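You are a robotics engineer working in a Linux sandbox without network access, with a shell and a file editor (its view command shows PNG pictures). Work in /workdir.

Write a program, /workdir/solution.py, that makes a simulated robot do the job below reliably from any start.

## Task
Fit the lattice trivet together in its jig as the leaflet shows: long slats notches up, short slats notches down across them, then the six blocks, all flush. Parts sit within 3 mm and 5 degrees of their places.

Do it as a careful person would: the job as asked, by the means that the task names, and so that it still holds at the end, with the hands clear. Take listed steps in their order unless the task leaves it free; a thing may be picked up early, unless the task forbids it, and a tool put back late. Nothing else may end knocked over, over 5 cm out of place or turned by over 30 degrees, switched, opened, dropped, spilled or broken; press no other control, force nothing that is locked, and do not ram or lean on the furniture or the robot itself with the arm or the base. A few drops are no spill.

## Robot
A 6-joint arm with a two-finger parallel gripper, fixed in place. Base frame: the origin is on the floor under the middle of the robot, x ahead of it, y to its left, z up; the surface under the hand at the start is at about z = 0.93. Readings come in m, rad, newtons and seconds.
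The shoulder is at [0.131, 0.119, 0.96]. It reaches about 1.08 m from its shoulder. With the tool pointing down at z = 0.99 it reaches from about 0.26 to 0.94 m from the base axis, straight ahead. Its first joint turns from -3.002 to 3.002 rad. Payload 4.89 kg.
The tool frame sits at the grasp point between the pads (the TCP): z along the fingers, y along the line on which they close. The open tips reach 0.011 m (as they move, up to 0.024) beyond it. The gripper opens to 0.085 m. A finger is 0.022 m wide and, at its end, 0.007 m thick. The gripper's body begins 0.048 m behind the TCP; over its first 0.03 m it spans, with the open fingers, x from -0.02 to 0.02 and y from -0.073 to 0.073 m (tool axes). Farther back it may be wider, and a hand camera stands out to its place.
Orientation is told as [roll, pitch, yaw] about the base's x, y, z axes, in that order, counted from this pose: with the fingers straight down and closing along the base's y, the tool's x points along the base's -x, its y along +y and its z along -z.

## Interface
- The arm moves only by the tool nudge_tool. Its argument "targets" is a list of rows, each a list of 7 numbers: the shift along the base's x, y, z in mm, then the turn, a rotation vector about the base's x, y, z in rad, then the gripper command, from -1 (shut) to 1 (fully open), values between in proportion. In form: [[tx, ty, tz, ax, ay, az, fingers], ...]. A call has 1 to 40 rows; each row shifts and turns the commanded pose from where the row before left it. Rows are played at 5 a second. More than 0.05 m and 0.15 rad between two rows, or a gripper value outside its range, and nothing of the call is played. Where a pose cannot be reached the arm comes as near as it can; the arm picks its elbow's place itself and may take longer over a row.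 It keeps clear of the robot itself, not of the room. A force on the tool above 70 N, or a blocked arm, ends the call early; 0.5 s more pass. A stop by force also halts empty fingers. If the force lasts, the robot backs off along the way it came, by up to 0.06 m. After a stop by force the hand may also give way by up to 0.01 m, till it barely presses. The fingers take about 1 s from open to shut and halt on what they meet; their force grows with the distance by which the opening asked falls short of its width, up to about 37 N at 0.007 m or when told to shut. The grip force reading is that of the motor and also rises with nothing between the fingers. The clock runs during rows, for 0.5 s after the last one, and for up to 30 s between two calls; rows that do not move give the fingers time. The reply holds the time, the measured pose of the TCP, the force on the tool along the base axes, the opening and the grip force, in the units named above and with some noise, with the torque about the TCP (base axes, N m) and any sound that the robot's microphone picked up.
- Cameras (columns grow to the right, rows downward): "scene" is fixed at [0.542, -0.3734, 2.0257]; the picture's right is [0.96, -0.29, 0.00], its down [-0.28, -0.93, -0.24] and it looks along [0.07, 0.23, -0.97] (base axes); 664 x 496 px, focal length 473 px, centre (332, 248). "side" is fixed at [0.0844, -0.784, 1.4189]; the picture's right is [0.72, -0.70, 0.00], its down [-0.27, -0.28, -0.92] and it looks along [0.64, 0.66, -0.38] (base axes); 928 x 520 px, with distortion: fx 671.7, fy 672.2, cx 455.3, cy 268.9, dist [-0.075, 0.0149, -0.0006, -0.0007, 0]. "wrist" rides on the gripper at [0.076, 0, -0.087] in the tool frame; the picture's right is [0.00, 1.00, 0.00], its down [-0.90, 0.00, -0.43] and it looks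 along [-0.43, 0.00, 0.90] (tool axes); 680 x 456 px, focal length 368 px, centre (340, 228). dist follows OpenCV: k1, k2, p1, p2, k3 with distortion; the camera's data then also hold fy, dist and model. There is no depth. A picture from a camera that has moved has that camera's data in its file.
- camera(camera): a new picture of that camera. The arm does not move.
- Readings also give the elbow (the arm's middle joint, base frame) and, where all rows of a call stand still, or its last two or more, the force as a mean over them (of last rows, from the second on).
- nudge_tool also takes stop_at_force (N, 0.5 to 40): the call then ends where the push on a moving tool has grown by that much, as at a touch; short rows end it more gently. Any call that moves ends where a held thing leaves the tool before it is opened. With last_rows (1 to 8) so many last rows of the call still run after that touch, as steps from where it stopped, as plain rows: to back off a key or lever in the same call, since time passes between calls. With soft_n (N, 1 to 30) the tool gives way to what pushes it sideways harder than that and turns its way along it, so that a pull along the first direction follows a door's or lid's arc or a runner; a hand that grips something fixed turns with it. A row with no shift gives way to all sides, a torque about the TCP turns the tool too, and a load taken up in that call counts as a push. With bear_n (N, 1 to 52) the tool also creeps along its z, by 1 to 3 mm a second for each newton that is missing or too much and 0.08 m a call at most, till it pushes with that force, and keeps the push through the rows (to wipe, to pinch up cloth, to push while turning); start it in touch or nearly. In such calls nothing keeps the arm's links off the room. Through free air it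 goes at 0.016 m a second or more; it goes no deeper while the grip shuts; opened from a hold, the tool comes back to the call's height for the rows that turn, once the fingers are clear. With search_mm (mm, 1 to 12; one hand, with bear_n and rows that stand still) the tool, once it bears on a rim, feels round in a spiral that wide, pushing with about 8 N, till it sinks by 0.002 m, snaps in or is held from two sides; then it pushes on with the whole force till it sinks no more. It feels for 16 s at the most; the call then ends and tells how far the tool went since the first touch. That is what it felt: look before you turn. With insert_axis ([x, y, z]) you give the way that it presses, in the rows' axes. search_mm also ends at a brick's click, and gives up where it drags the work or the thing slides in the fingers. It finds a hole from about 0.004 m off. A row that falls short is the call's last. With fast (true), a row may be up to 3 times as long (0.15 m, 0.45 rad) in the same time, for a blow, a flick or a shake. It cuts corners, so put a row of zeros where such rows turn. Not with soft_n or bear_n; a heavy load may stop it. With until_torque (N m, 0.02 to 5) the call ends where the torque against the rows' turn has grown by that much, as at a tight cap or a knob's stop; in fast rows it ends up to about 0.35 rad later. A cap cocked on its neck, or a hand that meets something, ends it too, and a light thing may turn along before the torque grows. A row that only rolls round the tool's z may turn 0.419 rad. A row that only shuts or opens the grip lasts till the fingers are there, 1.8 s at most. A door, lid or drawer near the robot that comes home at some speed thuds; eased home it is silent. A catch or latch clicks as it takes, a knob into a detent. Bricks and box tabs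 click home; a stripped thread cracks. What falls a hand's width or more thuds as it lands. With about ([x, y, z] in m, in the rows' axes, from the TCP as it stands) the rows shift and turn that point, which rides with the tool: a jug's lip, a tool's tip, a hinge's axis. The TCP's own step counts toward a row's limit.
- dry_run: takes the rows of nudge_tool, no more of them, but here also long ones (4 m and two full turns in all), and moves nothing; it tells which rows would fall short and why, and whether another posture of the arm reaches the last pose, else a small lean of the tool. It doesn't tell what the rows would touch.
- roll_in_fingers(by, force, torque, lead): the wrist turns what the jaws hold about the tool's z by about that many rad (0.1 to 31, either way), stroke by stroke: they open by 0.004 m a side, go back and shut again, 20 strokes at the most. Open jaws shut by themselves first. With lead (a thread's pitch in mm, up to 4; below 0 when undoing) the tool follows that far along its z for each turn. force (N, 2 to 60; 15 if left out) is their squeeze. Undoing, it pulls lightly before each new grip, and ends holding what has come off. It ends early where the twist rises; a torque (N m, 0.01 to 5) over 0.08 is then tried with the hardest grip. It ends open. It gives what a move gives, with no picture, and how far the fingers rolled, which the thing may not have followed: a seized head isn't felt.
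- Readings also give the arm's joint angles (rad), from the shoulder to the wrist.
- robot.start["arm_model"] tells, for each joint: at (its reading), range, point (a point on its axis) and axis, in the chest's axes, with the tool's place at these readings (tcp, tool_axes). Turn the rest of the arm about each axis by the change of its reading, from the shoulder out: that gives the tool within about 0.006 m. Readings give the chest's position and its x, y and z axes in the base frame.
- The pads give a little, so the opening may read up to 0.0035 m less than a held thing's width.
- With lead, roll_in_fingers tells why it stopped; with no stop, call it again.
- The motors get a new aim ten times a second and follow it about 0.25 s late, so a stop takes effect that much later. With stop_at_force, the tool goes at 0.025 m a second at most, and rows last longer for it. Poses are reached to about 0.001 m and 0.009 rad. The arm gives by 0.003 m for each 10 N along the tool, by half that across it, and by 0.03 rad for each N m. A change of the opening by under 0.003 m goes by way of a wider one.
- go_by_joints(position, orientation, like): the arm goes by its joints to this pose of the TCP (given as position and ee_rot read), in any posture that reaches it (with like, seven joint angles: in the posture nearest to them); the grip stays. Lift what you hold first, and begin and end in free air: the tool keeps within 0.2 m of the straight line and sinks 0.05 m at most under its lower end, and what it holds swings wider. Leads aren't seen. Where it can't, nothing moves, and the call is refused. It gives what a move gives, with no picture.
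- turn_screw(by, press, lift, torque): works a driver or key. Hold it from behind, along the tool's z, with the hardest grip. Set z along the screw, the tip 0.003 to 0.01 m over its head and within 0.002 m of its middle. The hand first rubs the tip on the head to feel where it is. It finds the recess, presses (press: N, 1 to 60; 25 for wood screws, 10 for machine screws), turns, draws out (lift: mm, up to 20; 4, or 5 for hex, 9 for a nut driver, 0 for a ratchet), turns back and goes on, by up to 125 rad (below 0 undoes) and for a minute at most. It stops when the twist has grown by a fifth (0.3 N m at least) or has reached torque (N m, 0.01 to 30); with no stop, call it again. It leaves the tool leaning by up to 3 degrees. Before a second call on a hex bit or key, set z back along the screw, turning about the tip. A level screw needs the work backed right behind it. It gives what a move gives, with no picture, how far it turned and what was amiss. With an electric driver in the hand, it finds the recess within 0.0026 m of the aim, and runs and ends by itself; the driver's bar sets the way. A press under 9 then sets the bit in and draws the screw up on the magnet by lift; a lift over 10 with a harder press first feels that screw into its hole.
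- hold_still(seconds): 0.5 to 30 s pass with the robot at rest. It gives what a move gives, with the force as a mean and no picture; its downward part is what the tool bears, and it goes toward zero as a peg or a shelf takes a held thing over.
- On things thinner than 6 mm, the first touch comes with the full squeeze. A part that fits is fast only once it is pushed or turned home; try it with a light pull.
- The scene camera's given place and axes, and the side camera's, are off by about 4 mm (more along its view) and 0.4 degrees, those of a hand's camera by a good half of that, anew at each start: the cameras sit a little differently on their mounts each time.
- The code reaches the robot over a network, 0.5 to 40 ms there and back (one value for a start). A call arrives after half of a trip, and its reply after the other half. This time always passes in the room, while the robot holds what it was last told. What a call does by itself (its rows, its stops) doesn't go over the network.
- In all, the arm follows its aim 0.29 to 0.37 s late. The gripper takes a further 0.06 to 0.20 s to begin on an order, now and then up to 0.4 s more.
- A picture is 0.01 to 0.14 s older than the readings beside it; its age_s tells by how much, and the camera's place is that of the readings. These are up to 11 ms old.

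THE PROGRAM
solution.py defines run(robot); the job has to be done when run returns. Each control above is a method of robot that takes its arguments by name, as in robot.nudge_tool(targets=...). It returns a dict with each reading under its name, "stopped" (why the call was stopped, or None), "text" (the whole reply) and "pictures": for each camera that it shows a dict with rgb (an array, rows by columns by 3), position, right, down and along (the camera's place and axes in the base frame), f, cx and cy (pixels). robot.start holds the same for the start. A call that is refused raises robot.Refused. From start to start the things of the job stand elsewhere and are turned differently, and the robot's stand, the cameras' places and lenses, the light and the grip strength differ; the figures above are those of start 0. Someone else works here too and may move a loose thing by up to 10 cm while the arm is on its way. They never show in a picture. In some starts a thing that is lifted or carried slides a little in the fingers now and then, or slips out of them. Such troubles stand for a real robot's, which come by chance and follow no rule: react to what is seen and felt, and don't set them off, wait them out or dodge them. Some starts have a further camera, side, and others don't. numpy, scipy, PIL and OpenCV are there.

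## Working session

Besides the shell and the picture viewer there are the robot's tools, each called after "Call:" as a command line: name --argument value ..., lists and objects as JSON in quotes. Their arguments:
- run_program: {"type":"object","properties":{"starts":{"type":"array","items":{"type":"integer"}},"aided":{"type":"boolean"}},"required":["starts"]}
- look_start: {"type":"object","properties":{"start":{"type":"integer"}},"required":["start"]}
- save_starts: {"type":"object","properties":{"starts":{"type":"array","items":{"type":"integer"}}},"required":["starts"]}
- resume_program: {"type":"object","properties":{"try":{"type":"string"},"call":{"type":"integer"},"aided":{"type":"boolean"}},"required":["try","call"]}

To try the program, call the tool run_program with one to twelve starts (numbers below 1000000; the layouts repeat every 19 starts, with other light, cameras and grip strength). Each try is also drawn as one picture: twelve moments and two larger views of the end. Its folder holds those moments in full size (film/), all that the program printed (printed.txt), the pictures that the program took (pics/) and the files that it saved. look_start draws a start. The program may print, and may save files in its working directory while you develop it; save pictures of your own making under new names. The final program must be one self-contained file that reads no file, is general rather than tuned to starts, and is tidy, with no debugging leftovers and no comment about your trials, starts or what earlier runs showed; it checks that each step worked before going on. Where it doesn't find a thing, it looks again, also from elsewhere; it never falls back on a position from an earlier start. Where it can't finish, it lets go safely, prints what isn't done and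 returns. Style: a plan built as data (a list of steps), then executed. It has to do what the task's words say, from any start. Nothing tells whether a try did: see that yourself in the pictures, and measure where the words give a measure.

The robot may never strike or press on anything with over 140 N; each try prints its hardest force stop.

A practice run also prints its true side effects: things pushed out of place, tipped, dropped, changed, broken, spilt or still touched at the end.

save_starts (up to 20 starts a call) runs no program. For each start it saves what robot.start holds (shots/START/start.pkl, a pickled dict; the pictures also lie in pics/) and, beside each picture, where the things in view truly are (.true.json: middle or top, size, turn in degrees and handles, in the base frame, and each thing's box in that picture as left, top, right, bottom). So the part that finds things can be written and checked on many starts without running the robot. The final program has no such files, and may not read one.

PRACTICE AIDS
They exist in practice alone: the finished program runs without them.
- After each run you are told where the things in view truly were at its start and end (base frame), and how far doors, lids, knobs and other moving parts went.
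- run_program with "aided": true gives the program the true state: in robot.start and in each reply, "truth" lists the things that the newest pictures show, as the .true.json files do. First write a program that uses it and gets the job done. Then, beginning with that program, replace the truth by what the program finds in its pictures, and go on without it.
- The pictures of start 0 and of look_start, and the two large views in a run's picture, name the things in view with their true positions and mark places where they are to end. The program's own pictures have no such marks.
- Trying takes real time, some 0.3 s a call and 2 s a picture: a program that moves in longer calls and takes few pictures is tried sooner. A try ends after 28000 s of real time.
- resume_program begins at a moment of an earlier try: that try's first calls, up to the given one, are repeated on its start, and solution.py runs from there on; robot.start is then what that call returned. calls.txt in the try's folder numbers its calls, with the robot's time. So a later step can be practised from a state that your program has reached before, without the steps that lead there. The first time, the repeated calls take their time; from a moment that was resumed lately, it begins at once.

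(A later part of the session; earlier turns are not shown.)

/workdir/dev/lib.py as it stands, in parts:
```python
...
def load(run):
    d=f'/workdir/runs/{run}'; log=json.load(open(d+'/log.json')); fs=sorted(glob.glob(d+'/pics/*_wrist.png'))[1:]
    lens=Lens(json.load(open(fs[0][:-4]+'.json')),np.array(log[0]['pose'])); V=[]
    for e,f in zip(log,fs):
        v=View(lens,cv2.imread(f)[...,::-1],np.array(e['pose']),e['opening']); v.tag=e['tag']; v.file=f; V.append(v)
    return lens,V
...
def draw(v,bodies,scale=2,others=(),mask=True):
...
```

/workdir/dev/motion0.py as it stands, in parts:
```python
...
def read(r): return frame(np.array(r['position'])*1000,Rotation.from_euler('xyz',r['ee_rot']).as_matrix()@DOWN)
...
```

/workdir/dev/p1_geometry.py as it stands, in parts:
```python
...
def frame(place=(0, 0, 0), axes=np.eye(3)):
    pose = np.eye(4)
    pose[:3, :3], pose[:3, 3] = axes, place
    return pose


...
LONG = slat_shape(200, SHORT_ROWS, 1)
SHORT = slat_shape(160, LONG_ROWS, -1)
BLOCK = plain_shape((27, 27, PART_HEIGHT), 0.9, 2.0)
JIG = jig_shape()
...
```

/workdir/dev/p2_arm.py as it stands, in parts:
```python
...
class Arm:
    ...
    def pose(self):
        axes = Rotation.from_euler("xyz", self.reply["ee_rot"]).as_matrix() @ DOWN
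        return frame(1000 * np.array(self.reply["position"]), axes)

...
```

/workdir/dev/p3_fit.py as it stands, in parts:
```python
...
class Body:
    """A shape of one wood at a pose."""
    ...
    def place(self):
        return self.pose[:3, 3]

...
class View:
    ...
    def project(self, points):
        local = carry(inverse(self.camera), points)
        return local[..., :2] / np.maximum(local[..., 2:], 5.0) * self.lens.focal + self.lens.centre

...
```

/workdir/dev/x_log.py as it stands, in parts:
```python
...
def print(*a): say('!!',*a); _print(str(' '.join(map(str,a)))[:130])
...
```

```bash
cd /workdir && cat dev/p5_plan.py
```

```text
# ---------------------------------------------------------------- planning grips

Grip = namedtuple("Grip", "pose width")         # the tool in the part's frame; the width between the pads
Take = namedtuple("Take", "part grip tool opening")
TOOTH = 27.0                                    # the length of a slat's tooth, and of a block


def gap(a, b, far=60.0):
    """The distance between two bodies, up to far; 0 where they overlap."""
    for one, other in ((a, b), (b, a)):
        points = carry(inverse(other.pose) @ one.pose, one.shape.probes)
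        low, high = other.shape.hull
        points = points[((points > low - far) & (points < high + far)).all(1), None]
        out = np.maximum(other.shape.boxes[:, 0] - points, points - other.shape.boxes[:, 1]).clip(0)
        far = np.linalg.norm(out, axis=2).min(initial=far)
    return far


def clear(body, obstacles, margin):
    return all(gap(body, other, margin) >= margin for other in obstacles)


def hand_at(tool, opening):
    return Body(hand_shape(round(opening)), None, tool)


def squared_up(axes, limit=np.pi):
    """The axes turned so that the steepest stands upright, if that takes less than the limit."""
    steepest = abs(axes[2]).argmax()
    up = axes[:, steepest] * np.sign(axes[2, steepest])
    angle = angle_between(up, Z)
    return turn(unit(np.cross(up, Z)) * angle) @ axes if angle < limit else axes


def tidied(part):
    """The part with a tilt within the error of the fit taken out, and a block's top named so."""
    axes = part.pose[:3, :3]
    if part.shape is BLOCK:
        axes = squared_up(axes if axes[2, 2] > 0 else axes @ turn(np.pi * X), 0.12)
    return part.at(frame(part.place, squared_up(axes, 0.025)))


def grip_at(shape, tip, approach, closing):
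    """The grip whose fingertips come along approach up to the point tip of the part."""
    width = TOOTH if abs(closing[0]) > 0.5 else abs(closing) @ shape.size
    axes = np.array([np.cross(closing, approach), closing, approach]).T
    return Grip(frame(tip - tip_depth(width) * approach, axes), width)


def seating_grips(shape):
    """The grips, each with its cost, with which a part can go straight into the jig."""
    closings = (Y, -Y, X, -X) if shape is BLOCK else (Y, -Y)
    spots = {LONG: (20, -20, 60, -60), SHORT: (0, 40, -40), BLOCK: (0,)}[shape]
    depths = (13, 10, 7) if shape is LONG else (10, 7)
    return [(0.5 * i + 0.6 * k, grip_at(shape, spot * np.cross(Z, closing) + (10 - depth) * Z, -Z, closing))
            for closing in closings for i, spot in enumerate(spots) for k, depth in enumerate(depths)]


def tooth_grips(shape):
    """Grips on a tooth of a slat that lies on its side: a corner of each pad dips into a notch."""
    notches, side = (SHORT_ROWS, 1) if shape is LONG else (LONG_ROWS, -1)
    for closing, tooth, face, depth, angle in product((X, -X), np.add(notches[:-1], 20), (Y, -Y),
                                                      (6.5, 5.0, 3.6), (-QUARTER / 2, QUARTER / 2)):
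        approach = turn(angle * X) @ -face
        corner = tooth * X + (6 - depth) * face + side * (depth + 2.7) * Z
        tip = corner + 11 * turn(angle * X) @ np.cross(X, face) * -np.sign(angle)
        yield 2.5 - depth / 4 + abs(tooth) / 200, grip_at(shape, tip, approach, closing)


@lru_cache(maxsize=None)
def shifting_grips(shape):
    """All grips, each with its cost, with which a part can be moved or turned over."""
    grips = [] if shape is BLOCK else list(tooth_grips(shape))
    end = shape.size[0] / 2 - 12
    spots = (0,) if shape is BLOCK else (0, 20, -20, 40, -40, 60, -60, end, -end)
    for closing in np.vstack([np.eye(3), -np.eye(3)])[abs(np.tile(shape.size, 2)) < 40]:
        for angle, spot, depth in product(np.radians(np.arange(0, 360, 7.5)), spots, (4, 1, -2, -4)):
            approach = turn(angle * closing) @ np.roll(closing, 1)
            cost = abs(spot) / 200 + (4 - depth) / 12
            grips.append((cost, grip_at(shape, spot * X + depth * approach, approach, closing)))
    return grips


def symmetries(shape):
    return [frame(axes=turn(k * QUARTER * Z)) for k in range(0, 4, 1 if shape is BLOCK else 2)]


class Bench:
    """What lies where on the table, and how the hand can get at it."""

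    def __init__(self, arm):
        self.arm, self.mat, self.jig = arm, None, None
        self.loose, self.seated = [], {}

    @property
    def things(self):
        return [self.jig] * (self.jig is not None) + list(self.seated.values()) + self.loose

    @property
    def grounds(self):
        below = frame(-(MAT_HEIGHT + TABLE.size[2]) / 2 * Z)
        return [self.mat, Body(TABLE, "table", self.mat.pose @ below)]

    def besides(self, part):
        return [thing for thing in self.things if thing is not part]

    def awkwardness(self, tool):
        """A cost for the tool's pose: least with the fingers down and the camera toward the robot."""
        return 2 * angle_between(tool[:3, 2], -Z) ** 2 + 0.25 * self.arm.wrist(tool)[1] ** 2

    def workable(self, tool):
        """Whether the arm gets there, with its wrist well off the table and, when leant, over the mat."""
        joints, twist = self.arm.wrist(tool)
        over = joints - self.mat.place
        lean = angle_between(tool[:3, 2], -Z)
        inside = over[:, 0].max() < 150 and abs(over[0, 1]) < 340 and np.hypot(*joints[0, :2]) > 380
        return (self.arm.spare_reach(tool) >= 0 and abs(twist) < 2.6 and over[:, 2].min() > 110
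                and abs(yaw_and_lean(tool)[0]) < 2.8 and (lean < 0.35 or inside and lean < 1.0))

    def take_with(self, part, grip, slack):
        """How to take the part with this grip, or None. The tool may lean off it by the slack."""
        exact = part.pose @ grip.pose
        tool = self.arm.leant(exact, carry(exact, tip_depth(grip.width) * Z))
        if angle_between(tool[:3, 2], exact[:3, 2]) > slack or not self.workable(tool):
            return None
        obstacles = self.grounds + self.besides(part)
        if clear(hand_at(tool, grip.width), obstacles, 1.8):
            for opening in grip.width + np.array([18, 12, 8, 6]):
                if all(clear(hand_at(tool @ frame(-back * Z), opening), obstacles + [part], 1.8)
                       for back in (0, 12, 30)):
                    return Take(part, grip, tool, opening)
        return None

    def seating_take(self, parts):
        """The easiest way to take one of the parts so that it can go straight into the jig."""
        options = [(cost + self.awkwardness(part.pose @ grip.pose), part, grip)
                   for part in parts if part.pose[2, 2] > 0.8 for cost, grip in seating_grips(part.shape)]
        takes = (self.take_with(part, grip, 0.09) for _, part, grip in sorted(options, key=lambda o: o[0]))
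        return next(filter(None, takes), None)

    def free_spots(self, part):
        """Places on the mat and on the table before it, those with most room and in easy reach first."""
        spots = level_grid(self.mat.place - 100 * X, 300, 30.0).reshape(-1, 3)
        spots = spots[(abs(spots[:, 0] - self.mat.place[0] + 90) < 200)]
        near = np.vstack([carry(thing.pose, thing.shape.points[::5]) for thing in self.besides(part)])
        room = np.linalg.norm(spots[:, None, :2] - near[:, :2], axis=2).min(1)
        room[(abs(carry(inverse(self.jig.pose), spots)[:, :2]) < JIG.size[:2] / 2).all(1)] = 0
        cost = (abs(np.hypot(*spots[:, :2].T) - 650) + np.linalg.norm(spots - part.place, axis=1) / 4
                - 3 * np.minimum(room, 110))
        return [spots[k] for k in cost.argsort() if room[k] > 45]

    def resting_pose(self, take, held, axes, next_grip=None):
        """A free place to set the held part down with those axes at some yaw, or None."""
        part, tool_in_part, others = take.part, inverse(held), self.besides(take.part)
        grips = [tool_in_part] + ([] if next_grip is None else [next_grip.pose])
        for spot in self.free_spots(part)[:60]:
            poses = [frame(spot, turn(yaw * Z) @ axes) for yaw in np.radians(np.arange(0, 360, 15))]
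            for pose in sorted(poses, key=lambda p: sum(self.awkwardness(p @ grip) for grip in grips)):
                on_mat = abs(carry(inverse(self.mat.pose), part.at(pose).corners)[:, :2]) - MAT.size[:2] / 2
                ground = self.grounds[0 if on_mat.max() < -12 else 1]
                body = part.at(shifted(pose, (ground.corners[:, 2].max() - part.at(pose).corners[:, 2].min()) * Z))
                if (all(self.workable(body.pose @ grip) for grip in grips)
                        and (body.corners[:, 0] > self.mat.place[0] - 370).all()
                        and clear(body, others + [self.mat] * (ground is not self.mat), 25.0)
                        and clear(hand_at(body.pose @ tool_in_part, take.opening), others + [self.mat], 1.5)):
                    return body.pose
        return None

    def shifting_take(self, part):
        """How to take the part and how to set it down, so that it gets nearer to a seating grip.

        Best it ends upright. A slat that can't is stood on end, to be taken from another side.
        Failing that, the part only moves to a place with more room.
        """
        lying = squared_up(part.pose[:3, :3])
        aims = [[np.eye(3)] + [turn(np.pi * X)] * (part.shape is BLOCK)]
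        if part.shape is not BLOCK and abs(lying[2, 0]) < 0.5:
            aims.append([turn(QUARTER * Y), turn(-QUARTER * Y)])
        grips = [(cost, grip) for cost, grip in shifting_grips(part.shape)
                 if (part.pose @ grip.pose)[2, 2] < -0.54]
        for group, slack in [(group, 0.05) for group in aims] + [([lying], 0.3)]:
            options = []
            for axes, (cost, grip) in product(group, grips):
                standing, set_down = abs(axes[2, 0]) > 0.5 and part.shape is not BLOCK, frame(axes=axes) @ grip.pose
                high = carry(set_down, tip_depth(grip.width) * Z)[2] > part.shape.size[0] / 2 - 20
                if set_down[2, 2] < -0.54 and (high or not standing):
                    cost += self.awkwardness(part.pose @ grip.pose) + 2 * np.arccos(-set_down[2, 2].clip(-1)) ** 2
                    options.append((cost, axes, standing, grip))
            tries = 0
            for _, axes, standing, grip in sorted(options, key=lambda o: o[0]):
                floor = Body(TABLE, None, frame((carry(frame(axes=axes), part.shape.corners)[:, 2].min() - 20) * Z))
                take = (clear(hand_at(frame(axes=axes) @ grip.pose, grip.width), [floor], 2.0)
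                        and self.take_with(part, grip, slack))
                if take:
                    up = axes[2, 0] * X
                    second = grip_at(part.shape, (part.shape.size[0] / 2 - 12) * up, -unit(up + Z),
                                     np.cross(up, Z)) if standing else None
                    if self.resting_pose(take, inverse(grip.pose), axes, second) is not None:
                        return take, axes, second
                    tries += 1
                    if tries > 3:
                        break
        return None
```

```bash
cd /workdir && cat dev/p6_job.py
```

```text
# ---------------------------------------------------------------- the job

Step = namedtuple("Step", "name shape wood x y")        # x and y: the part's place in the jig

PLAN = ([Step("long slat", LONG, "walnut", 0, y) for y in (-60, 60)]
        + [Step("long slat", LONG, "maple", 0, y) for y in (-20, 20)]
        + [Step("short slat", SHORT, "walnut", x, 0) for x in (-80, 80)]
        + [Step("short slat", SHORT, "maple", x, 0) for x in (-40, 40, 0)]
        + [Step("block", BLOCK, "padauk", x, y) for x in (-60, 60) for y in (-40, 40)]
        + [Step("block", BLOCK, "walnut", x, 0) for x in (-20, 20)])

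# The heights above its seat at which a part's way gets narrow, and the level in it that has to fit.
MOUTHS = {LONG: [JIG_RAIL], SHORT: [PART_HEIGHT, PART_HEIGHT / 2], BLOCK: [PART_HEIGHT]}
WAIST = {LONG: -7.0, SHORT: 3.0, BLOCK: -7.0}

SURVEY = [(x, y) for k, x in enumerate((-230, -60, 100)) for y in (-380, -140, 100, 320)[::(-1) ** k]]
JIG_LOOKS = [(1.5, 0, 0), (0.6, 0.3, -0.1), (0, 0, 0.15), (0, 0, -0.4), (-0.6, -0.3, -0.1), (-1.5, 0, 0)]
ATTEMPTS = 12


def label(step):
    return f"{step.wood} {step.name} at ({step.x}, {step.y})"


class Job(Bench):
    """Looks, takes and seats the parts."""

    def __init__(self, robot):
        super().__init__(Arm(robot))
        self.robot, self.lens = robot, Lens(robot.start["pictures"]["wrist"], self.arm.pose)
        self.take = self.held = None            # what is in the hand, and its pose in the tool's frame
        self.calibrated, self.surveys = False, 0

    # ---- going and looking

    def travel(self, goal):
        """Goes up, over everything on the table, and down to the goal."""
        ceiling = 25 + max(body.corners[:, 2].max() for body in self.things + [self.mat])
        load = np.vstack(hand_shape(round(self.arm.opening)).probes[::7])
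        if self.take:
            load = np.vstack([load, carry(self.held, self.take.part.shape.corners)])

        def raised(pose):
            return shifted(pose, max(0.0, ceiling - carry(pose, load)[:, 2].min()) * Z)

        start = raised(self.arm.aim)
        self.arm.go(start, *map(raised, self.arm.line(start, raised(goal), 34.0)), goal)

    def look(self):
        """A wrist picture. What is in the hand is measured anew and then left out of the picture."""
        picture = self.robot.camera(camera="wrist")["pictures"]["wrist"]
        view = View(self.lens, picture["rgb"], self.arm.pose, self.arm.opening)
        if self.take:
            self.measure_held(view)
            view.blank(view.free, self.take.part.shape.boxes, view.tool @ self.held)
        return view

    def look_at(self, place, distance, yaw=0.0, roll=0.0, pitch=0.0):
        """A picture from that far, with the place in its upper half, clear of the fingers."""
        axes = tool_pose(place, yaw, (roll, pitch))[:3, :3]
        spot = carry(self.lens.mount, distance * unit(np.array([0.0, -0.2, 1.0])))
        self.travel(self.arm.leant(frame(place - axes @ spot, axes), place))
        return self.look()

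    def find_mat(self):
        """Finds the mat with the fixed camera; if it fails, again with the arm out of the way."""
        picture, home = self.robot.start["pictures"]["scene"], self.arm.aim
        for side in (-200, 200, None):
            self.mat = mat_in_scene(picture)
            if self.mat:
                return
            if side:
                self.arm.go(tool_pose([400, side, home[2, 3]]))
                picture = self.robot.camera(camera="scene")["pictures"]["scene"]
        raise Trouble("the mat was not found")

    def grid(self, height, step):
        return level_grid(self.mat.place + [-100, -50, MAT_HEIGHT / 2 + height], 640, step)

    def survey(self):
        """Looks over the whole table, each time from other places, and finds everything anew."""
        if self.mat is None:
            self.find_mat()
        change = (0, 1, -1)[self.surveys % 3]
        self.surveys += 1
        views = [self.look_at(self.mat.place + [x - 30 * abs(change), y - 30 * abs(change), 0], 340,
                              0.3 * change, y / 1000) for x, y in SURVEY]
        if not self.calibrated:
            self.lens.mat_tint = mat_tint(self.mat, views)
        views += self.find_jig(views, 0.15 * change)
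        self.seated = {step: body for step, body in self.seated.items()
                       if agreement(body, facing_views(views, body.place), self.besides(body)) > 0.2}
        self.find_parts(views)
        if not self.calibrated:
            calibrate(self.lens, self.things, views, (3, 3, 2, 2, 1.5, 1.5))
            self.mat, self.calibrated = fit_mat(self.mat, views, self.things), True
            self.move_jig(frame(self.jig.place, squared_up(self.jig.pose[:3, :3], 0.015)))
        self.loose = [tidied(part) for part in self.loose]

    def find_jig(self, views, yaw):
        """Finds the jig in the views, then looks at it from all round. Returns these close views."""
        if self.jig is None or not self.jig_in_place(views):
            found = search(JIG, "jig", 1, views, [self.grid(20, 4.0)], [], 0.15)
            if not found:
                raise Trouble("the jig was not found")
            if self.jig is None:
                self.jig = found[0]
            poses = [found[0].pose @ flip for flip in symmetries(JIG)]
            self.move_jig(max(poses, key=lambda pose: pose[:3, 0] @ self.jig.pose[:3, 0]))
        close = [self.look_at(self.jig.place, 270, look[0] + yaw, *look[1:]) for look in JIG_LOOKS]
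        if not self.calibrated:
            calibrate(self.lens, [self.jig], views + close, (10, 8, 6, 4, 3, 2, 1.5))
        if not self.jig_in_place(close):
            raise Trouble("the jig was not where it had been seen")
        return close

    def jig_in_place(self, views):
        """Whether the views show the jig where it was, or close by; a clear shift is taken over."""
        seated = list(self.seated.values())
        jig = fit(self.jig, views, leeway([4, 4, 0.2], [0.001, 0.001, 0.03]), seated, fine=(6, 4, 3, 2, 1.5))
        shift = np.linalg.norm(jig.corners - self.jig.corners, axis=1).max()
        if agreement(jig, views, seated) < 0.4 or (shift > 1.5 and len(views) < 2):
            return False
        if shift > 0.8 and len(views) > 1:
            self.move_jig(jig.pose)
        return True

    def move_jig(self, pose):
        move = pose @ inverse(self.jig.pose)
        self.jig = self.jig.at(pose)
        self.seated = {step: body.at(move @ body.pose) for step, body in self.seated.items()}

    def find_parts(self, views):
        """Finds the parts that are still to go in, the larger first, since a piece of one looks like a smaller."""
        self.loose = []
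        wanted = Counter((step.shape, step.wood) for step in PLAN if step not in self.seated)
        if self.take:
            wanted[self.take.part.shape, self.take.part.wood] -= 1
        grids = [self.grid(5, 3.0)] + [level_grid(self.jig.place + z * Z, 260, 3.0) for z in (12, 30)]
        for (shape, wood), count in wanted.items():
            self.loose += search(shape, wood, count, views, grids, self.things)

    # ---- taking a part and setting it down

    def plan_take(self, parts):
        """How to take one of the parts, with the axes and the next grip if it has to be set down again."""
        take = self.seating_take(parts)
        plan = (take, None, None) if take else next(filter(None, map(self.shifting_take, parts)), None)
        if plan is None:
            raise Trouble("no way to take the part was found" if parts else "the part was not found")
        return plan

    def inspect(self, take):
        """Looks at the part from two places, the last just before the grip. Returns it as seen."""
        self.arm.set_opening(take.opening)
        before, part = take.tool @ frame(-55 * Z), take.part
        aside = take.tool[:3, 1] * np.sign((self.mat.place - 300 * X - part.place) @ take.tool[:3, 1])
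        views = []
        for pose in (shifted(before, 50 * Z + 90 * aside), before):
            self.travel(pose)
            views.append(self.look())
        others = self.besides(part)
        mark, seen = identify(part, views, others)
        if mark < LIKELY or agreement(seen, views[1:], others) < 0.3:
            raise Trouble("the part is no longer where it was seen")
        self.loose[self.loose.index(part)] = seen = tidied(seen)
        return seen

    def pick_up(self, take):
        arm, way = self.arm, take.tool[:3, 2]
        if np.linalg.norm(step_between(arm.aim, shifted(take.tool, -55 * way)) * [1, 1, 1, 99, 99, 99]) > 15:
            self.travel(shifted(take.tool, -55 * way))
        arm.set_opening(take.opening)
        arm.settle(shifted(take.tool, -24 * way), 0.0)
        if arm.feel(take.tool[:3, 3] - arm.pose[:3, 3], 5.0, 2.5):
            arm.feel(-40 * way, 10.0, 5.0)
            raise Trouble("the fingers met something on their way to the part")
        arm.set_opening(0)
        if abs(arm.opening - take.grip.width) > 3.5:
            found = arm.opening
            arm.set_opening(max(take.opening, found + 6))
            arm.feel(-40 * way, 10.0, 5.0)
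            raise Trouble(f"the fingers closed to {found:.0f} mm instead of {take.grip.width:.0f} mm")
        planned = inverse(take.grip.pose)
        offset = step_between(planned, inverse(arm.pose) @ take.part.pose)
        self.take, self.held = take, stepped(planned, offset * [1, 0, 1, 0, 1, 0])
        self.loose.remove(take.part)
        if arm.feel(20 * Z, 8.0, 4.0):
            raise Trouble("the part did not come up with the fingers")

    def measure_held(self, view):
        """Finds how the part sits in the fingers; it may have slid or swung between the pads."""
        if self.arm.opening < self.take.grip.width - 4:
            raise Trouble("the fingers are empty")
        part, tool = self.take.part, view.tool
        prior = leeway([6, 0.3, 6], [0.005, 0.15, 0.005], tool[:3, :3])
        body = fit(part.at(tool @ self.held), [view], prior, fine=(5, 3, 2, 1.5, 1.5))
        best = (agreement(body, [view]), body)
        if best[0] < SURE:
            pads = frame((tip_depth(self.arm.opening) - 5) * Z)
            guesses = [part.at(tool @ pads @ frame([x, 0, z], turn(pitch * Y)) @ inverse(pads) @ self.held)
                       for x, z, pitch in product((0, -6, 6), (0, 5), (0, -0.1, 0.1, -0.25, 0.25))]
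            other = best_fit(guesses, [view], (), prior)
            best = other if other[0] > best[0] + 0.04 else best
        if best[0] > 0.3:
            self.held = inverse(tool) @ best[1].pose
        return best[0]

    def let_go(self, opening, way):
        """Opens the fingers and draws them back against that way."""
        self.take = None
        self.arm.set_opening(opening)
        self.arm.go(shifted(self.arm.aim, -12 * way), step=3.0)
        self.arm.go(shifted(self.arm.aim, -30 * way), step=10.0)

    def set_down(self, axes, next_grip=None):
        """Sets the held part down on a free place, with the given axes but for the yaw."""
        take = self.take
        pose = self.resting_pose(take, self.held, axes, next_grip)
        if pose is None:
            raise Trouble("no place to set the part down was found")
        self.travel(shifted(pose @ inverse(self.held), 30 * Z))
        self.look()
        self.arm.settle(shifted(pose @ inverse(self.held), 8 * Z), 0.0)
        self.arm.feel(-11 * Z, 2.5, 0.8)
        self.let_go(take.opening, self.arm.pose[:3, 2])
        self.loose.append(take.part.at(pose))

    # ---- seating a part

    def seat_of(self, step):
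        return self.jig.pose @ frame([step.x, step.y, PART_HEIGHT / 2], turn(QUARTER * (step.shape is SHORT) * Z))

    def goal_of(self, step):
        """The held part's pose in its seat, in the one of its like turns that suits the arm best."""
        return min((self.seat_of(step) @ flip for flip in symmetries(step.shape)),
                   key=lambda pose: self.awkwardness(pose @ inverse(self.held)))

    def lower(self, step, aside):
        """Lowers the held part into its seat, as far as the fingers have room. Returns whether it went in."""
        arm, shape, goal = self.arm, step.shape, shifted(self.goal_of(step), aside)
        top = MOUTHS[shape][0] + 2.5
        high = shifted(goal, top * Z)
        tool = arm.leant(high @ inverse(self.held), carry(high, WAIST[shape] * Z),
                         None if shape is BLOCK else goal[:3, 0])
        home = shifted(tool, -top * Z)
        lowest = next((z for z in np.arange(0.0, top, 1.0)
                       if clear(hand_at(shifted(home, z * Z), self.take.grip.width + 8), self.things, 1.0)), top)
        arm.go(shifted(tool, 12 * Z), step=10.0)
        levels = [z + 2.5 for z in MOUTHS[shape]] + [lowest]
        for mouth, start, end in zip(MOUTHS[shape], levels, levels[1:]):
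            arm.settle(shifted(home, start * Z), shape.size[0] / 2)
            for force in (4.0, 8.0):
                if not arm.feel((max(end, lowest) + home[2, 3] - arm.pose[2, 3]) * Z, force):
                    break
            if arm.opening < self.take.grip.width - 4:
                raise Trouble("the fingers are empty")
            if arm.pose[2, 3] - home[2, 3] > max(mouth - 3.5, lowest + 2):
                return False
        return True

    def seat(self, step):
        self.travel(shifted(self.goal_of(step) @ inverse(self.held), 70 * Z))
        if not self.jig_in_place([self.look()]):
            self.survey()
            self.travel(shifted(self.goal_of(step) @ inverse(self.held), 70 * Z))
            self.look()
        for x, y in ((0, 0), (0, 0), (0.8, 0), (-0.8, 0), (0, 0.8), (0, -0.8)):
            if self.lower(step, self.jig.pose[:3, :3] @ [x, y, 0]):
                return self.let_go(self.take.grip.width + 8, -Z)
            self.arm.go(shifted(self.arm.aim, 30 * Z), step=5.0)
            self.look()
        raise Trouble("the part did not go into its seat")

    def seated_as_seen(self, step, views):
        """The part as the views show it in or just over its seat, or None; and how far it stands proud."""
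        seat = Body(step.shape, step.wood, self.seat_of(step))
        others = [self.jig] + [body for other, body in self.seated.items() if other != step]
        prior = leeway([1, 1, 5], 0.04)
        best = (0.0, seat)
        for height, pitch in ((0, 0), (4, 0.035), (4, -0.035), (5, 0), (10, 0)):
            guess = seat.at(seat.pose @ frame(height * Z, turn(pitch * Y)))
            body = fit(guess, views, prior, others, fine=(4, 3, 2, 1.5, 1.5))
            best = max(best, (agreement(body, views, others) - 0.03 * (height > 0), body), key=lambda pair: pair[0])
        mark, body = best
        off = body.corners - seat.corners
        return (body if mark > 0.35 and abs(off[:, :2]).max() < 2.8 else None), off[:, 2].max()

    def press(self, body):
        """Presses the part down where it stands highest, with the fingers shut."""
        reach = max(0.0, body.shape.size[0] / 2 - 35) * np.clip(body.pose[2, 0] / 0.02, -1, 1)
        spot = carry(body.pose, np.array([reach, 0, PART_HEIGHT / 2]))
        tool = self.arm.leant(tool_pose(spot + (tip_depth(0) + 8) * Z, (heading(body.pose[:3, 0]) + QUARTER) % np.pi - QUARTER), spot)
        self.arm.set_opening(0)
        self.travel(tool)
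        self.arm.feel((self.jig.place[2] + PART_HEIGHT - 11 - spot[2]) * Z, 12.0)
        self.arm.go(shifted(self.arm.aim, 30 * Z), step=8.0)

    def confirm(self, step):
        """Looks whether the part sits flush in its seat, and presses it home if it stands proud."""
        place = self.seat_of(step)[:3, 3]
        for attempt in range(3):
            side = 0.8 * np.sign(yaw_and_lean(self.arm.aim)[0] - heading(place) + 1e-6) + 0.3 * attempt
            views = [self.look_at(place, 235, heading(place) + yaw) for yaw in (side, -side)]
            if not self.jig_in_place(views):
                break
            body, proud = self.seated_as_seen(step, views)
            if body and proud < 2.0:
                self.seated[step] = body
                return
            if body and attempt < 2:
                self.press(body)
        self.seated.pop(step, None)
        raise Trouble("the part was not seen flush in its seat")

    # ---- carrying out the plan

    def advance(self, step):
        """Takes a part for the step and seats it or, if it lies badly, sets it down better."""
        parts = [part for part in self.loose if (part.shape, part.wood) == (step.shape, step.wood)]
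        if any(coincide(part, part.at(self.seat_of(step))) and self.in_seat(step, part) for part in parts):
            return
        take, axes, next_grip = self.plan_take([self.inspect(self.plan_take(parts)[0])])
        self.pick_up(take)
        if axes is None:
            self.seat(step)
            self.confirm(step)
        else:
            self.set_down(axes, next_grip)

    def in_seat(self, step, part):
        """Whether a part that counts as loose lies in the step's seat after all."""
        if np.linalg.norm(part.place - self.seat_of(step)[:3, 3]) > 2.0 or abs(part.pose[2, 2]) < 0.99:
            return False
        self.loose.remove(part)
        self.confirm(step)
        return True

    def free_hand(self):
        """Sets down what the fingers still hold, as it lay, and opens them."""
        if self.take and self.arm.opening > self.take.grip.width - 4:
            lying = squared_up(self.take.part.pose[:3, :3])
            self.set_down(lying)
        self.take = None
        self.arm.set_opening(max(self.arm.opening, 45))

    def review(self):
        """Looks at the whole trivet once more, and again closely at any part in doubt."""
        views = [self.look_at(self.jig.place, 250, *look) for look in JIG_LOOKS[1:5]]
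        for step in PLAN:
            body, proud = self.seated_as_seen(step, views)
            if body is None or proud > 2.0:
                self.confirm(step)

    def work(self):
        """Goes through the plan. After any trouble it frees the hand and looks at everything anew."""
        attempts, stale = Counter(), True
        while True:
            step = next((step for step in PLAN if step not in self.seated), None)
            attempts[step] += 1
            if attempts[step] > ATTEMPTS:
                return
            try:
                if stale:
                    self.free_hand()
                    self.survey()
                    stale = False
                elif step:
                    self.advance(step)
                else:
                    return self.review()
            except Trouble as trouble:
                print(f"{label(step) if step else 'last look'}: {trouble}")
                stale = True

    def withdraw(self):
        self.free_hand()
        if self.mat:
            self.travel(tool_pose([max(self.mat.place[0] - 300, 450), self.mat.place[1], self.mat.place[2] + 230]))


def run(robot):
    job = Job(robot)
    try:
        job.work()
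        job.withdraw()
    except (Trouble, robot.Refused) as trouble:
        print("Stopped:", trouble)
    missing = [label(step) for step in PLAN if step not in job.seated]
    print("Not done: " + "; ".join(missing) if missing else "The trivet is complete.")
```

```bash
cd /workdir && cat dev/x_log.py dev/lib.py dev/common.py dev/build.sh dev/t_plan.py dev/sheet.py; ls runs; ls runs/009_start0 | head
```

```text
# ---- dev logging
import json, time, io, contextlib, traceback
np.set_printoptions(precision=2,suppress=True,linewidth=200)
K=np.array([1,1,1,57.3,57.3,57.3]); LOG=[]; TEXT=[]; _print=print
def say(*a):
    TEXT.append(' '.join(str(x) for x in a)); open('dev.txt','w').write('\n'.join(TEXT)+'\n')
def print(*a): say('!!',*a); _print(str(' '.join(map(str,a)))[:130])
def wrap(cls,name,before=None,after=None):
    f=getattr(cls,name)
    def g(self,*a,**k):
        st=before(self,*a,**k) if before else None
        r=f(self,*a,**k)
        if after: after(self,r,st,*a,**k)
        return r
    setattr(cls,name,g)
def sh(t):
    y,l=yaw_and_lean(t); return f'{t[:3,3].round().astype(int)} yaw {np.degrees(y):.0f} lean {np.degrees(l).round().astype(int)}'
def nm(b): return f'{int(b.shape.size[0])}{b.wood[0]} {b.place.round(1)} up {b.pose[2,:3]}'
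def pack(b): return [int(b.shape.size[0]),b.wood,b.pose.tolist()]
def _look(self,*a):
    LOG.append(dict(tag=traceback.extract_stack()[-3].name+'<'+traceback.extract_stack()[-4].name,pose=self.arm.pose.tolist(),opening=self.arm.opening,mount=self.lens.mount.tolist(),tint=list(map(float,self.lens.mat_tint)),
        held=pack(self.take.part.at(self.held)) if self.take else None,things=[pack(b) for b in self.things],mat=self.mat.pose.tolist()))
    if len(LOG)%5==0: json.dump(LOG,open('log.json','w'))
wrap(Job,'look',_look)
wrap(Job,'survey',None,lambda s,r,st:say('survey',len(LOG),'jig',nm(s.jig),round(np.degrees(heading(s.jig.pose[:3,0])),2),'loose',len(s.loose),'seated',len(s.seated),'mount',step_between(s.lens.given,s.lens.mount)*K))
wrap(Job,'advance',lambda s,step:say('==',label(step),'t',round(s.arm.reply['clock']),'pic',len(LOG)))
wrap(Job,'inspect',None,lambda s,r,st,t:say(' seen',nm(r),'moved',(r.place-t.part.place).round(1)))
wrap(Job,'pick_up',lambda s,t:say(' take',sh(t.tool),'w',t.grip.width,t.opening,'grip',t.grip.pose[:3,3].round()))
wrap(Job,'measure_held',lambda s,v:s.held,lambda s,r,st,v:say('  held',len(LOG)-1,round(r,2),(step_between(st,s.held)*K)[[0,1,2,4]],round(s.arm.opening,1)))
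wrap(Job,'set_down',None,lambda s,r,st,*a:say(' set down',nm(s.loose[-1]),sh(s.arm.aim)))
wrap(Job,'press',lambda s,b:say(' PRESS',nm(b)))
wrap(Job,'move_jig',lambda s,p:say(' JIG MOVE',step_between(s.jig.pose,p)*K))
CUR={}
def _low(s,step,aside): CUR.update(job=s,goal=s.goal_of(step))
def _lowd(s,r,st,step,aside): CUR.clear(); r or say('  RETRY')
wrap(Job,'lower',_low,_lowd)
def _err(arm):
    j=CUR['job']; e=step_between(CUR['goal'],arm.pose@j.held) if j.take else np.zeros(6); R=CUR['goal'][:3,:3]; return np.r_[e[:3]@R,e[3:]@R*57.3]
def _feel(arm,r,st,shift,force,*a):
    if CUR: say('  feel',force,'STOP' if r else 'ok',st[[0,1,2,5]],'->',_err(arm),*((arm.reply['contact_force'],arm.reply['ft_torque']) if r else ()))
    elif r: say('  touch',force,sh(arm.pose),arm.reply['contact_force'],arm.reply['stopped'][:60])
wrap(Arm,'feel',lambda arm,*a:_err(arm) if CUR else None,_feel)
_ag=agreement; LAST=[]
def agreement(*a,**k):
    m=_ag(*a,**k); LAST.append(m); del LAST[:-8]; return m
wrap(Job,'seated_as_seen',None,lambda s,r,st,step,v:say('  seat',label(step)[:1]+label(step).split('at ')[-1],np.array(LAST[-5:]),'proud',round(r[1],1),(step_between(s.seat_of(step),r[0].pose)*K).round(1) if r[0] else None))
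wrap(Job,'jig_in_place',None,lambda s,r,st,v:(not r or LAST[-1]<0.5) and say('  jig',len(v),r,round(LAST[-1],2)))
_run=run
def run(robot):
    t0=time.time()
    try: _run(robot)
    except Exception:
        say(traceback.format_exc()); raise
    finally: json.dump(LOG,open('log.json','w')); say('real',round(time.time()-t0),'pics',len(LOG))
import glob,json,sys,time
exec(''.join(open(f).read() for f in sorted(glob.glob('/workdir/dev/p*.py'))))
sys.path.insert(0,'/workdir/dev')
from common import MATC,truth
np.set_printoptions(precision=2,suppress=True,linewidth=170)
def load(run):
    d=f'/workdir/runs/{run}'; log=json.load(open(d+'/log.json')); fs=sorted(glob.glob(d+'/pics/*_wrist.png'))[1:]
    lens=Lens(json.load(open(fs[0][:-4]+'.json')),np.array(log[0]['pose'])); V=[]
    for e,f in zip(log,fs):
        v=View(lens,cv2.imread(f)[...,::-1],np.array(e['pose']),e['opening']); v.tag=e['tag']; v.file=f; V.append(v)
    return lens,V
def body_of(t):
    n=t['name']; shape=JIG if 'jig' in n else LONG if 'long' in n else SHORT if 'short' in n else BLOCK
    wood=[w for w in ('jig','walnut','maple','padauk') if w in n][0]
    p=np.array(t['centre'])*1000.
    if shape is JIG: p[2]+=JIG_BASE-16
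    return Body(shape,wood,frame(p,turn(np.radians(t['yaw'])*Z)))
def draw(v,bodies,scale=2,others=(),mask=True):
    im=cv2.resize(v.image[...,::-1],None,fx=scale,fy=scale,interpolation=cv2.INTER_CUBIC).clip(0,255).astype(np.uint8)
    if mask:
        cs,_=cv2.findContours(cv2.resize(v.free,None,fx=scale,fy=scale,interpolation=0),cv2.RETR_LIST,1); cv2.drawContours(im,cs,-1,(255,255,0),1)
    for b in bodies:
        e=visible_edges(b,v,[o for o in list(bodies)+list(others) if o is not b])
        for u,o in zip(e.pixels,e.outline): cv2.circle(im,tuple(np.round((u*scale+(scale-1)/2)*16).astype(int)),int(7*scale),(0,255,0) if o else (255,80,0),-1,cv2.LINE_AA,4)
    return im
import json,pickle,numpy as np,cv2
MATC={0:(830,-120),1:(780,-20),2:(730,-20),3:(730,-70),4:(730,-70),5:(780,30),6:(780,-20),7:(780,30),8:(730,-20),9:(780,30),10:(830,80),11:(830,30),12:(780,30),13:(730,30),14:(780,-20),15:(830,-20),16:(830,-20),17:(730,30),18:(880,-20)}
def start(s): return pickle.load(open(f'/workdir/shots/{s}/start.pkl','rb'))
def truth(s): return json.load(open(f'/workdir/shots/{s}/pics/000_scene.true.json'))['things']
#!/bin/sh
cd /workdir; cat dev/p[0-9]*.py > solution.py
for x in "$@"; do cat dev/x_$x.py >> solution.py; done
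python3 -m py_compile solution.py && wc -l solution.py
exec(open('/workdir/dev/lib.py').read())
from common import start
import pickle,os
class R: pass
def world(s):
    f=f'/tmp/world{s}.pkl'
    lens,V=load(f'007_start{s}'); mat=mat_in_scene(start(s)['pictures']['scene']); lens.mat_tint=mat_tint(mat,V[:12])
    if not os.path.exists(f):
        jig=search(JIG,'jig',1,V[:12],[level_grid(mat.place+[-100,-50,25],620,4.)],[])
        if not jig: print('no jig'); jig=[body_of(truth(s)[0])]
        jig=jig[0]; calibrate(lens,[jig],V[:18],[8,6,4,3,2,1.5]); mat=fit_mat(mat,V[:12],[jig]); B=[jig]
        for shape,wood,n in ((LONG,'walnut',2),(LONG,'maple',2),(SHORT,'walnut',2),(SHORT,'maple',3),(BLOCK,'padauk',4),(BLOCK,'walnut',2)):
            B+=search(shape,wood,n,V[:18],[level_grid(mat.place+[-100,-50,11],620,3.)],B)
        pickle.dump((mat.pose,[(int(b.shape.size[0]),b.wood,b.pose) for b in B]),open(f,'wb'))
    m,B=pickle.load(open(f,'rb')); B=[Body({236:JIG,200:LONG,160:SHORT,27:BLOCK}[a],w,p) for a,w,p in B]
    r=R(); r.start=start(s); bench=Bench(Arm(r)); bench.mat=mat.at(m); bench.jig=B[0]; bench.loose=[tidied(b) for b in B[1:]]
    return bench
def show(t): 
    y,l=yaw_and_lean(t); return f'{t[:3,3].astype(int)} yaw {np.degrees(y):.0f} lean {np.degrees(l).astype(int)}'
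for s in map(int,sys.argv[1:]):
    t0=time.time(); b=world(s); print('==',s,len(b.loose),round(time.time()-t0,1))
    for part in list(b.loose):
        t=b.seating_take([part]); name=f'{int(part.shape.size[0])} {part.wood} {part.place.astype(int)} up {part.pose[2,:3]}'
        if t:
            if t.opening-t.grip.width<18 or t.grip.pose[2,3]>25: print(name,'tight',t.opening,t.grip.pose[:3,3])
            continue
        i=b.loose.index(part); print(name)
        for k in range(4):
            t0=time.time(); r=b.shifting_take(part)
            if not r: print('    NO WAY',round(time.time()-t0,1)); break
            t,axes,second=r; p=b.resting_pose(t,inverse(t.grip.pose),axes,second)
            print('    take',show(t.tool),'w',t.grip.width,t.opening,'-> up',p[2,:3],show(p@t.grip.pose),round(time.time()-t0,1))
            part=b.loose[i]=tidied(part.at(p))
            if b.seating_take([part]): break
import sys,glob,cv2,numpy as np
def sheet(files,out,cols=4,scale=0.6):
    ims=[cv2.resize(cv2.imread(f),None,fx=scale,fy=scale,interpolation=cv2.INTER_AREA) for f in files]
    for im,f in zip(ims,files): cv2.putText(im,f.split('/')[-1][:3],(3,14),0,0.5,(255,255,255),1)
    while len(ims)%cols: ims.append(ims[0]*0)
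    cv2.imwrite(out,np.vstack([np.hstack(ims[i:i+cols]) for i in range(0,len(ims),cols)]))
if __name__=='__main__':
    fs=sorted(glob.glob(f'/workdir/runs/{sys.argv[1]}/pics/*_wrist.png'))
    a,b=int(sys.argv[2]),int(sys.argv[3])
    sheet(fs[a:b],'/workdir/view/a.png',int(sys.argv[4]) if len(sys.argv)>4 else 4,float(sys.argv[5]) if len(sys.argv)>5 else 0.6)
002_start1
003_start4
004_start4
005_start7
006_start0
006_start1
006_start10
006_start2
006_start3
006_start8
007_start0
007_start1
007_start11
007_start14
007_start18
007_start2
007_start3
007_start8
008_start4
009_start0
009_start18
calls.txt
dev.txt
film
film.png
log.json
pics
printed.txt
solution.py
```

```bash
cd /workdir && grep -n "seat \|==\|PRESS\|touch\|!!" runs/009_start0/dev.txt | cut -c1-200 | sed -n 1,90p
```

```text
4:== walnut long slat at (0, -60) t 55 pic 18
13:  seat w(0, -60) [0.73 0.73 0.73 0.73 0.37] proud -0.1 [-0.  -0.4 -0.6  0.5 -0.2  0.1]
14:== walnut long slat at (0, 60) t 136 pic 24
19:  seat w(0, 60) [0.73 0.72 0.73 0.73 0.38] proud -0.2 [-0.3  0.3 -0.4 -0.2  0.  -0. ]
20:== maple long slat at (0, -20) t 184 pic 29
21:!! maple long slat at (0, -20): the part is no longer where it was seen
23:== maple long slat at (0, -20) t 247 pic 49
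29:  seat m(0, -20) [0.63 0.63 0.62 0.62 0.62] proud 0.5 [-0.4 -0.6  0.4 -0.8 -0.1 -0. ]
30:== maple long slat at (0, 20) t 302 pic 54
36:  seat m(0, 20) [0.59 0.59 0.59 0.59 0.59] proud 1.0 [-0.7 -0.5  0.6  0.4  0.3 -0. ]
37:== walnut short slat at (-80, 0) t 358 pic 59
43:  seat w(-80, 0) [0.6  0.6  0.59 0.6  0.6 ] proud 1.6 [-0.2 -0.2  1.1  0.4 -0.3 -0.2]
44:== walnut short slat at (80, 0) t 410 pic 64
50:  seat w(80, 0) [0.79 0.79 0.77 0.79 0.3 ] proud -0.3 [ 0.1  0.1 -0.4 -0.  -0.1 -0. ]
51:== maple short slat at (-40, 0) t 468 pic 69
58:  seat m(-40, 0) [0.76 0.74 0.72 0.73 0.72] proud 0.4 [ 0.3  0.4  0.3  0.1 -0.5 -0. ]
59:== maple short slat at (40, 0) t 532 pic 74
65:  seat m(40, 0) [0.85 0.83 0.85 0.84 0.8 ] proud 0.8 [-0.2 -0.3  0.6  0.3 -0.7 -0.5]
66:== maple short slat at (0, 0) t 597 pic 79
71:== maple short slat at (0, 0) t 650 pic 82
77:  seat m(0, 0) [0.8  0.79 0.8  0.79 0.75] proud 0.3 [-1.   0.2 -0.  -0.1 -0.5 -0.2]
78:== padauk block at (-60, -40) t 705 pic 87
84:  seat p(-60, -40) [0.85 0.76 0.8  0.79 0.77] proud -0.0 [ 0.3  0.7 -0.2 -0.7  0.  -0.2]
85:== padauk block at (-60, 40) t 759 pic 92
90:  seat p(-60, 40) [0.78 0.78 0.8  0.78 0.7 ] proud 1.3 [ 0.1 -0.5  1.2  0.2  0.1  0.3]
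91:== padauk block at (60, -40) t 808 pic 97
95:  touch 2.5 [ 546 -356  958] yaw -45 lean [-11 -11] [0.3, -0.1, -0.2] stopped in row 14: the force on the tool changed by as much 
97:== padauk block at (60, -40) t 851 pic 100
102:  seat p(60, -40) [0.83 0.66 0.82 0.7  0.78] proud 1.5 [-0.2  0.8  1.4  0.2  0.   0.3]
103:== padauk block at (60, 40) t 895 pic 105
107:  touch 2.5 [594 -56 958] yaw -15 lean [-12 -44] [0.9, 0.3, 0.4] stopped in row 14: the force on the tool changed by as much 
109:== padauk block at (60, 40) t 933 pic 108
114:  seat p(60, 40) [0.86 0.81 0.82 0.8  0.82] proud 1.2 [-1.  -0.2  0.7  1.6 -0.2  0.5]
115:== walnut block at (-20, 0) t 976 pic 113
120:  seat w(-20, 0) [0.81 0.81 0.83 0.82 0.82] proud 3.7 [-0.5  0.4  3.4  1.2  0.   0.3]
121: PRESS 27w [ 849.9 -126.   978.6] up [0.   0.02 1.  ]
122:  seat w(-20, 0) [0.77 0.74 0.78 0.78 0.77] proud 3.0 [-0.3  0.1  2.9 -0.1 -0.3 -0. ]
123: PRESS 27w [ 850.1 -126.3  978.1] up [ 0. -0.  1.]
124:  seat w(-20, 0) [0.66 0.65 0.7  0.67 0.67] proud 3.2 [ 0.   0.1  2.8  0.3 -1.7  0.1]
125:!! walnut block at (-20, 0): the part was not seen flush in its seat
127:== walnut block at (-20, 0) t 1118 pic 140
155:!! walnut block at (-20, 0): the part did not go into its seat
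157:  touch 2.5 [609 181 963] yaw -1 lean [0 0] [-0.6, -1.1, 0.9] stopped in row 15: the force on the tool changed by as much 
160:== walnut block at (-20, 0) t 1318 pic 168
188:!! walnut block at (-20, 0): the part did not go into its seat
190:  touch 2.5 [611 180 965] yaw -1 lean [0 7] [-0.7, -1.1, 0.5] stopped in row 12: the force on the tool changed by as much 
193:== walnut block at (-20, 0) t 1515 pic 196
221:!! walnut block at (-20, 0): the part did not go into its seat
223:  touch 2.5 [610 178 963] yaw -0 lean [0 3] [0.4, 0.1, -0.7] stopped in row 14: the force on the tool changed by as much 
226:== walnut block at (-20, 0) t 1691 pic 224
254:!! walnut block at (-20, 0): the part did not go into its seat
256:  touch 2.5 [609 179 965] yaw -0 lean [ 0 -1] [0.0, 0.8, 1.3] stopped in row 15: the force on the tool changed by as much 
259:== walnut block at (-20, 0) t 1881 pic 252
287:!! walnut block at (-20, 0): the part did not go into its seat
289:  touch 2.5 [614 181 964] yaw 0 lean [0 5] [-0.2, -0.3, -0.4] stopped in row 9: the force on the tool changed by as much a
292:!! Not done: walnut block at (-20, 0); walnut block at (20, 0)
```

```bash
cd /workdir && cat > dev/t_seat.py <<'EOF'
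exec(open('/workdir/dev/lib.py').read())
run=sys.argv[1]; idx=list(map(int,sys.argv[2].split(',')))
lens,V=load(run); log=json.load(open(f'/workdir/runs/{run}/log.json'))
SH={236:JIG,200:LONG,160:SHORT,27:BLOCK}
e=log[idx[0]]; lens.mount=np.array(e['mount']); lens.mat_tint=np.array(e['tint'])
B=[Body(SH[a],w,np.array(p)) for a,w,p in e['things']]; jig=B[0]
print([V[i].tag for i in idx])
seat=Body(BLOCK,'walnut',jig.pose@frame([-20,0,10]))
ims=[]
for i in idx:
    v=V[i]; c=v.project(seat.place[None])[0].astype(int)
    for bs in ([],[seat]):
        im=draw(v,bs,6,others=B); ims.append(im[6*(c[1]-55):6*(c[1]+55),6*(c[0]-55):6*(c[0]+55)])
cv2.imwrite('/workdir/view/a.png',np.vstack([np.hstack(ims[k:k+2]) for k in range(0,len(ims),2)]))
EOF
python3 dev/t_seat.py 009_start0 116,117
```

```text
['look_at<confirm', 'look_at<confirm']
```

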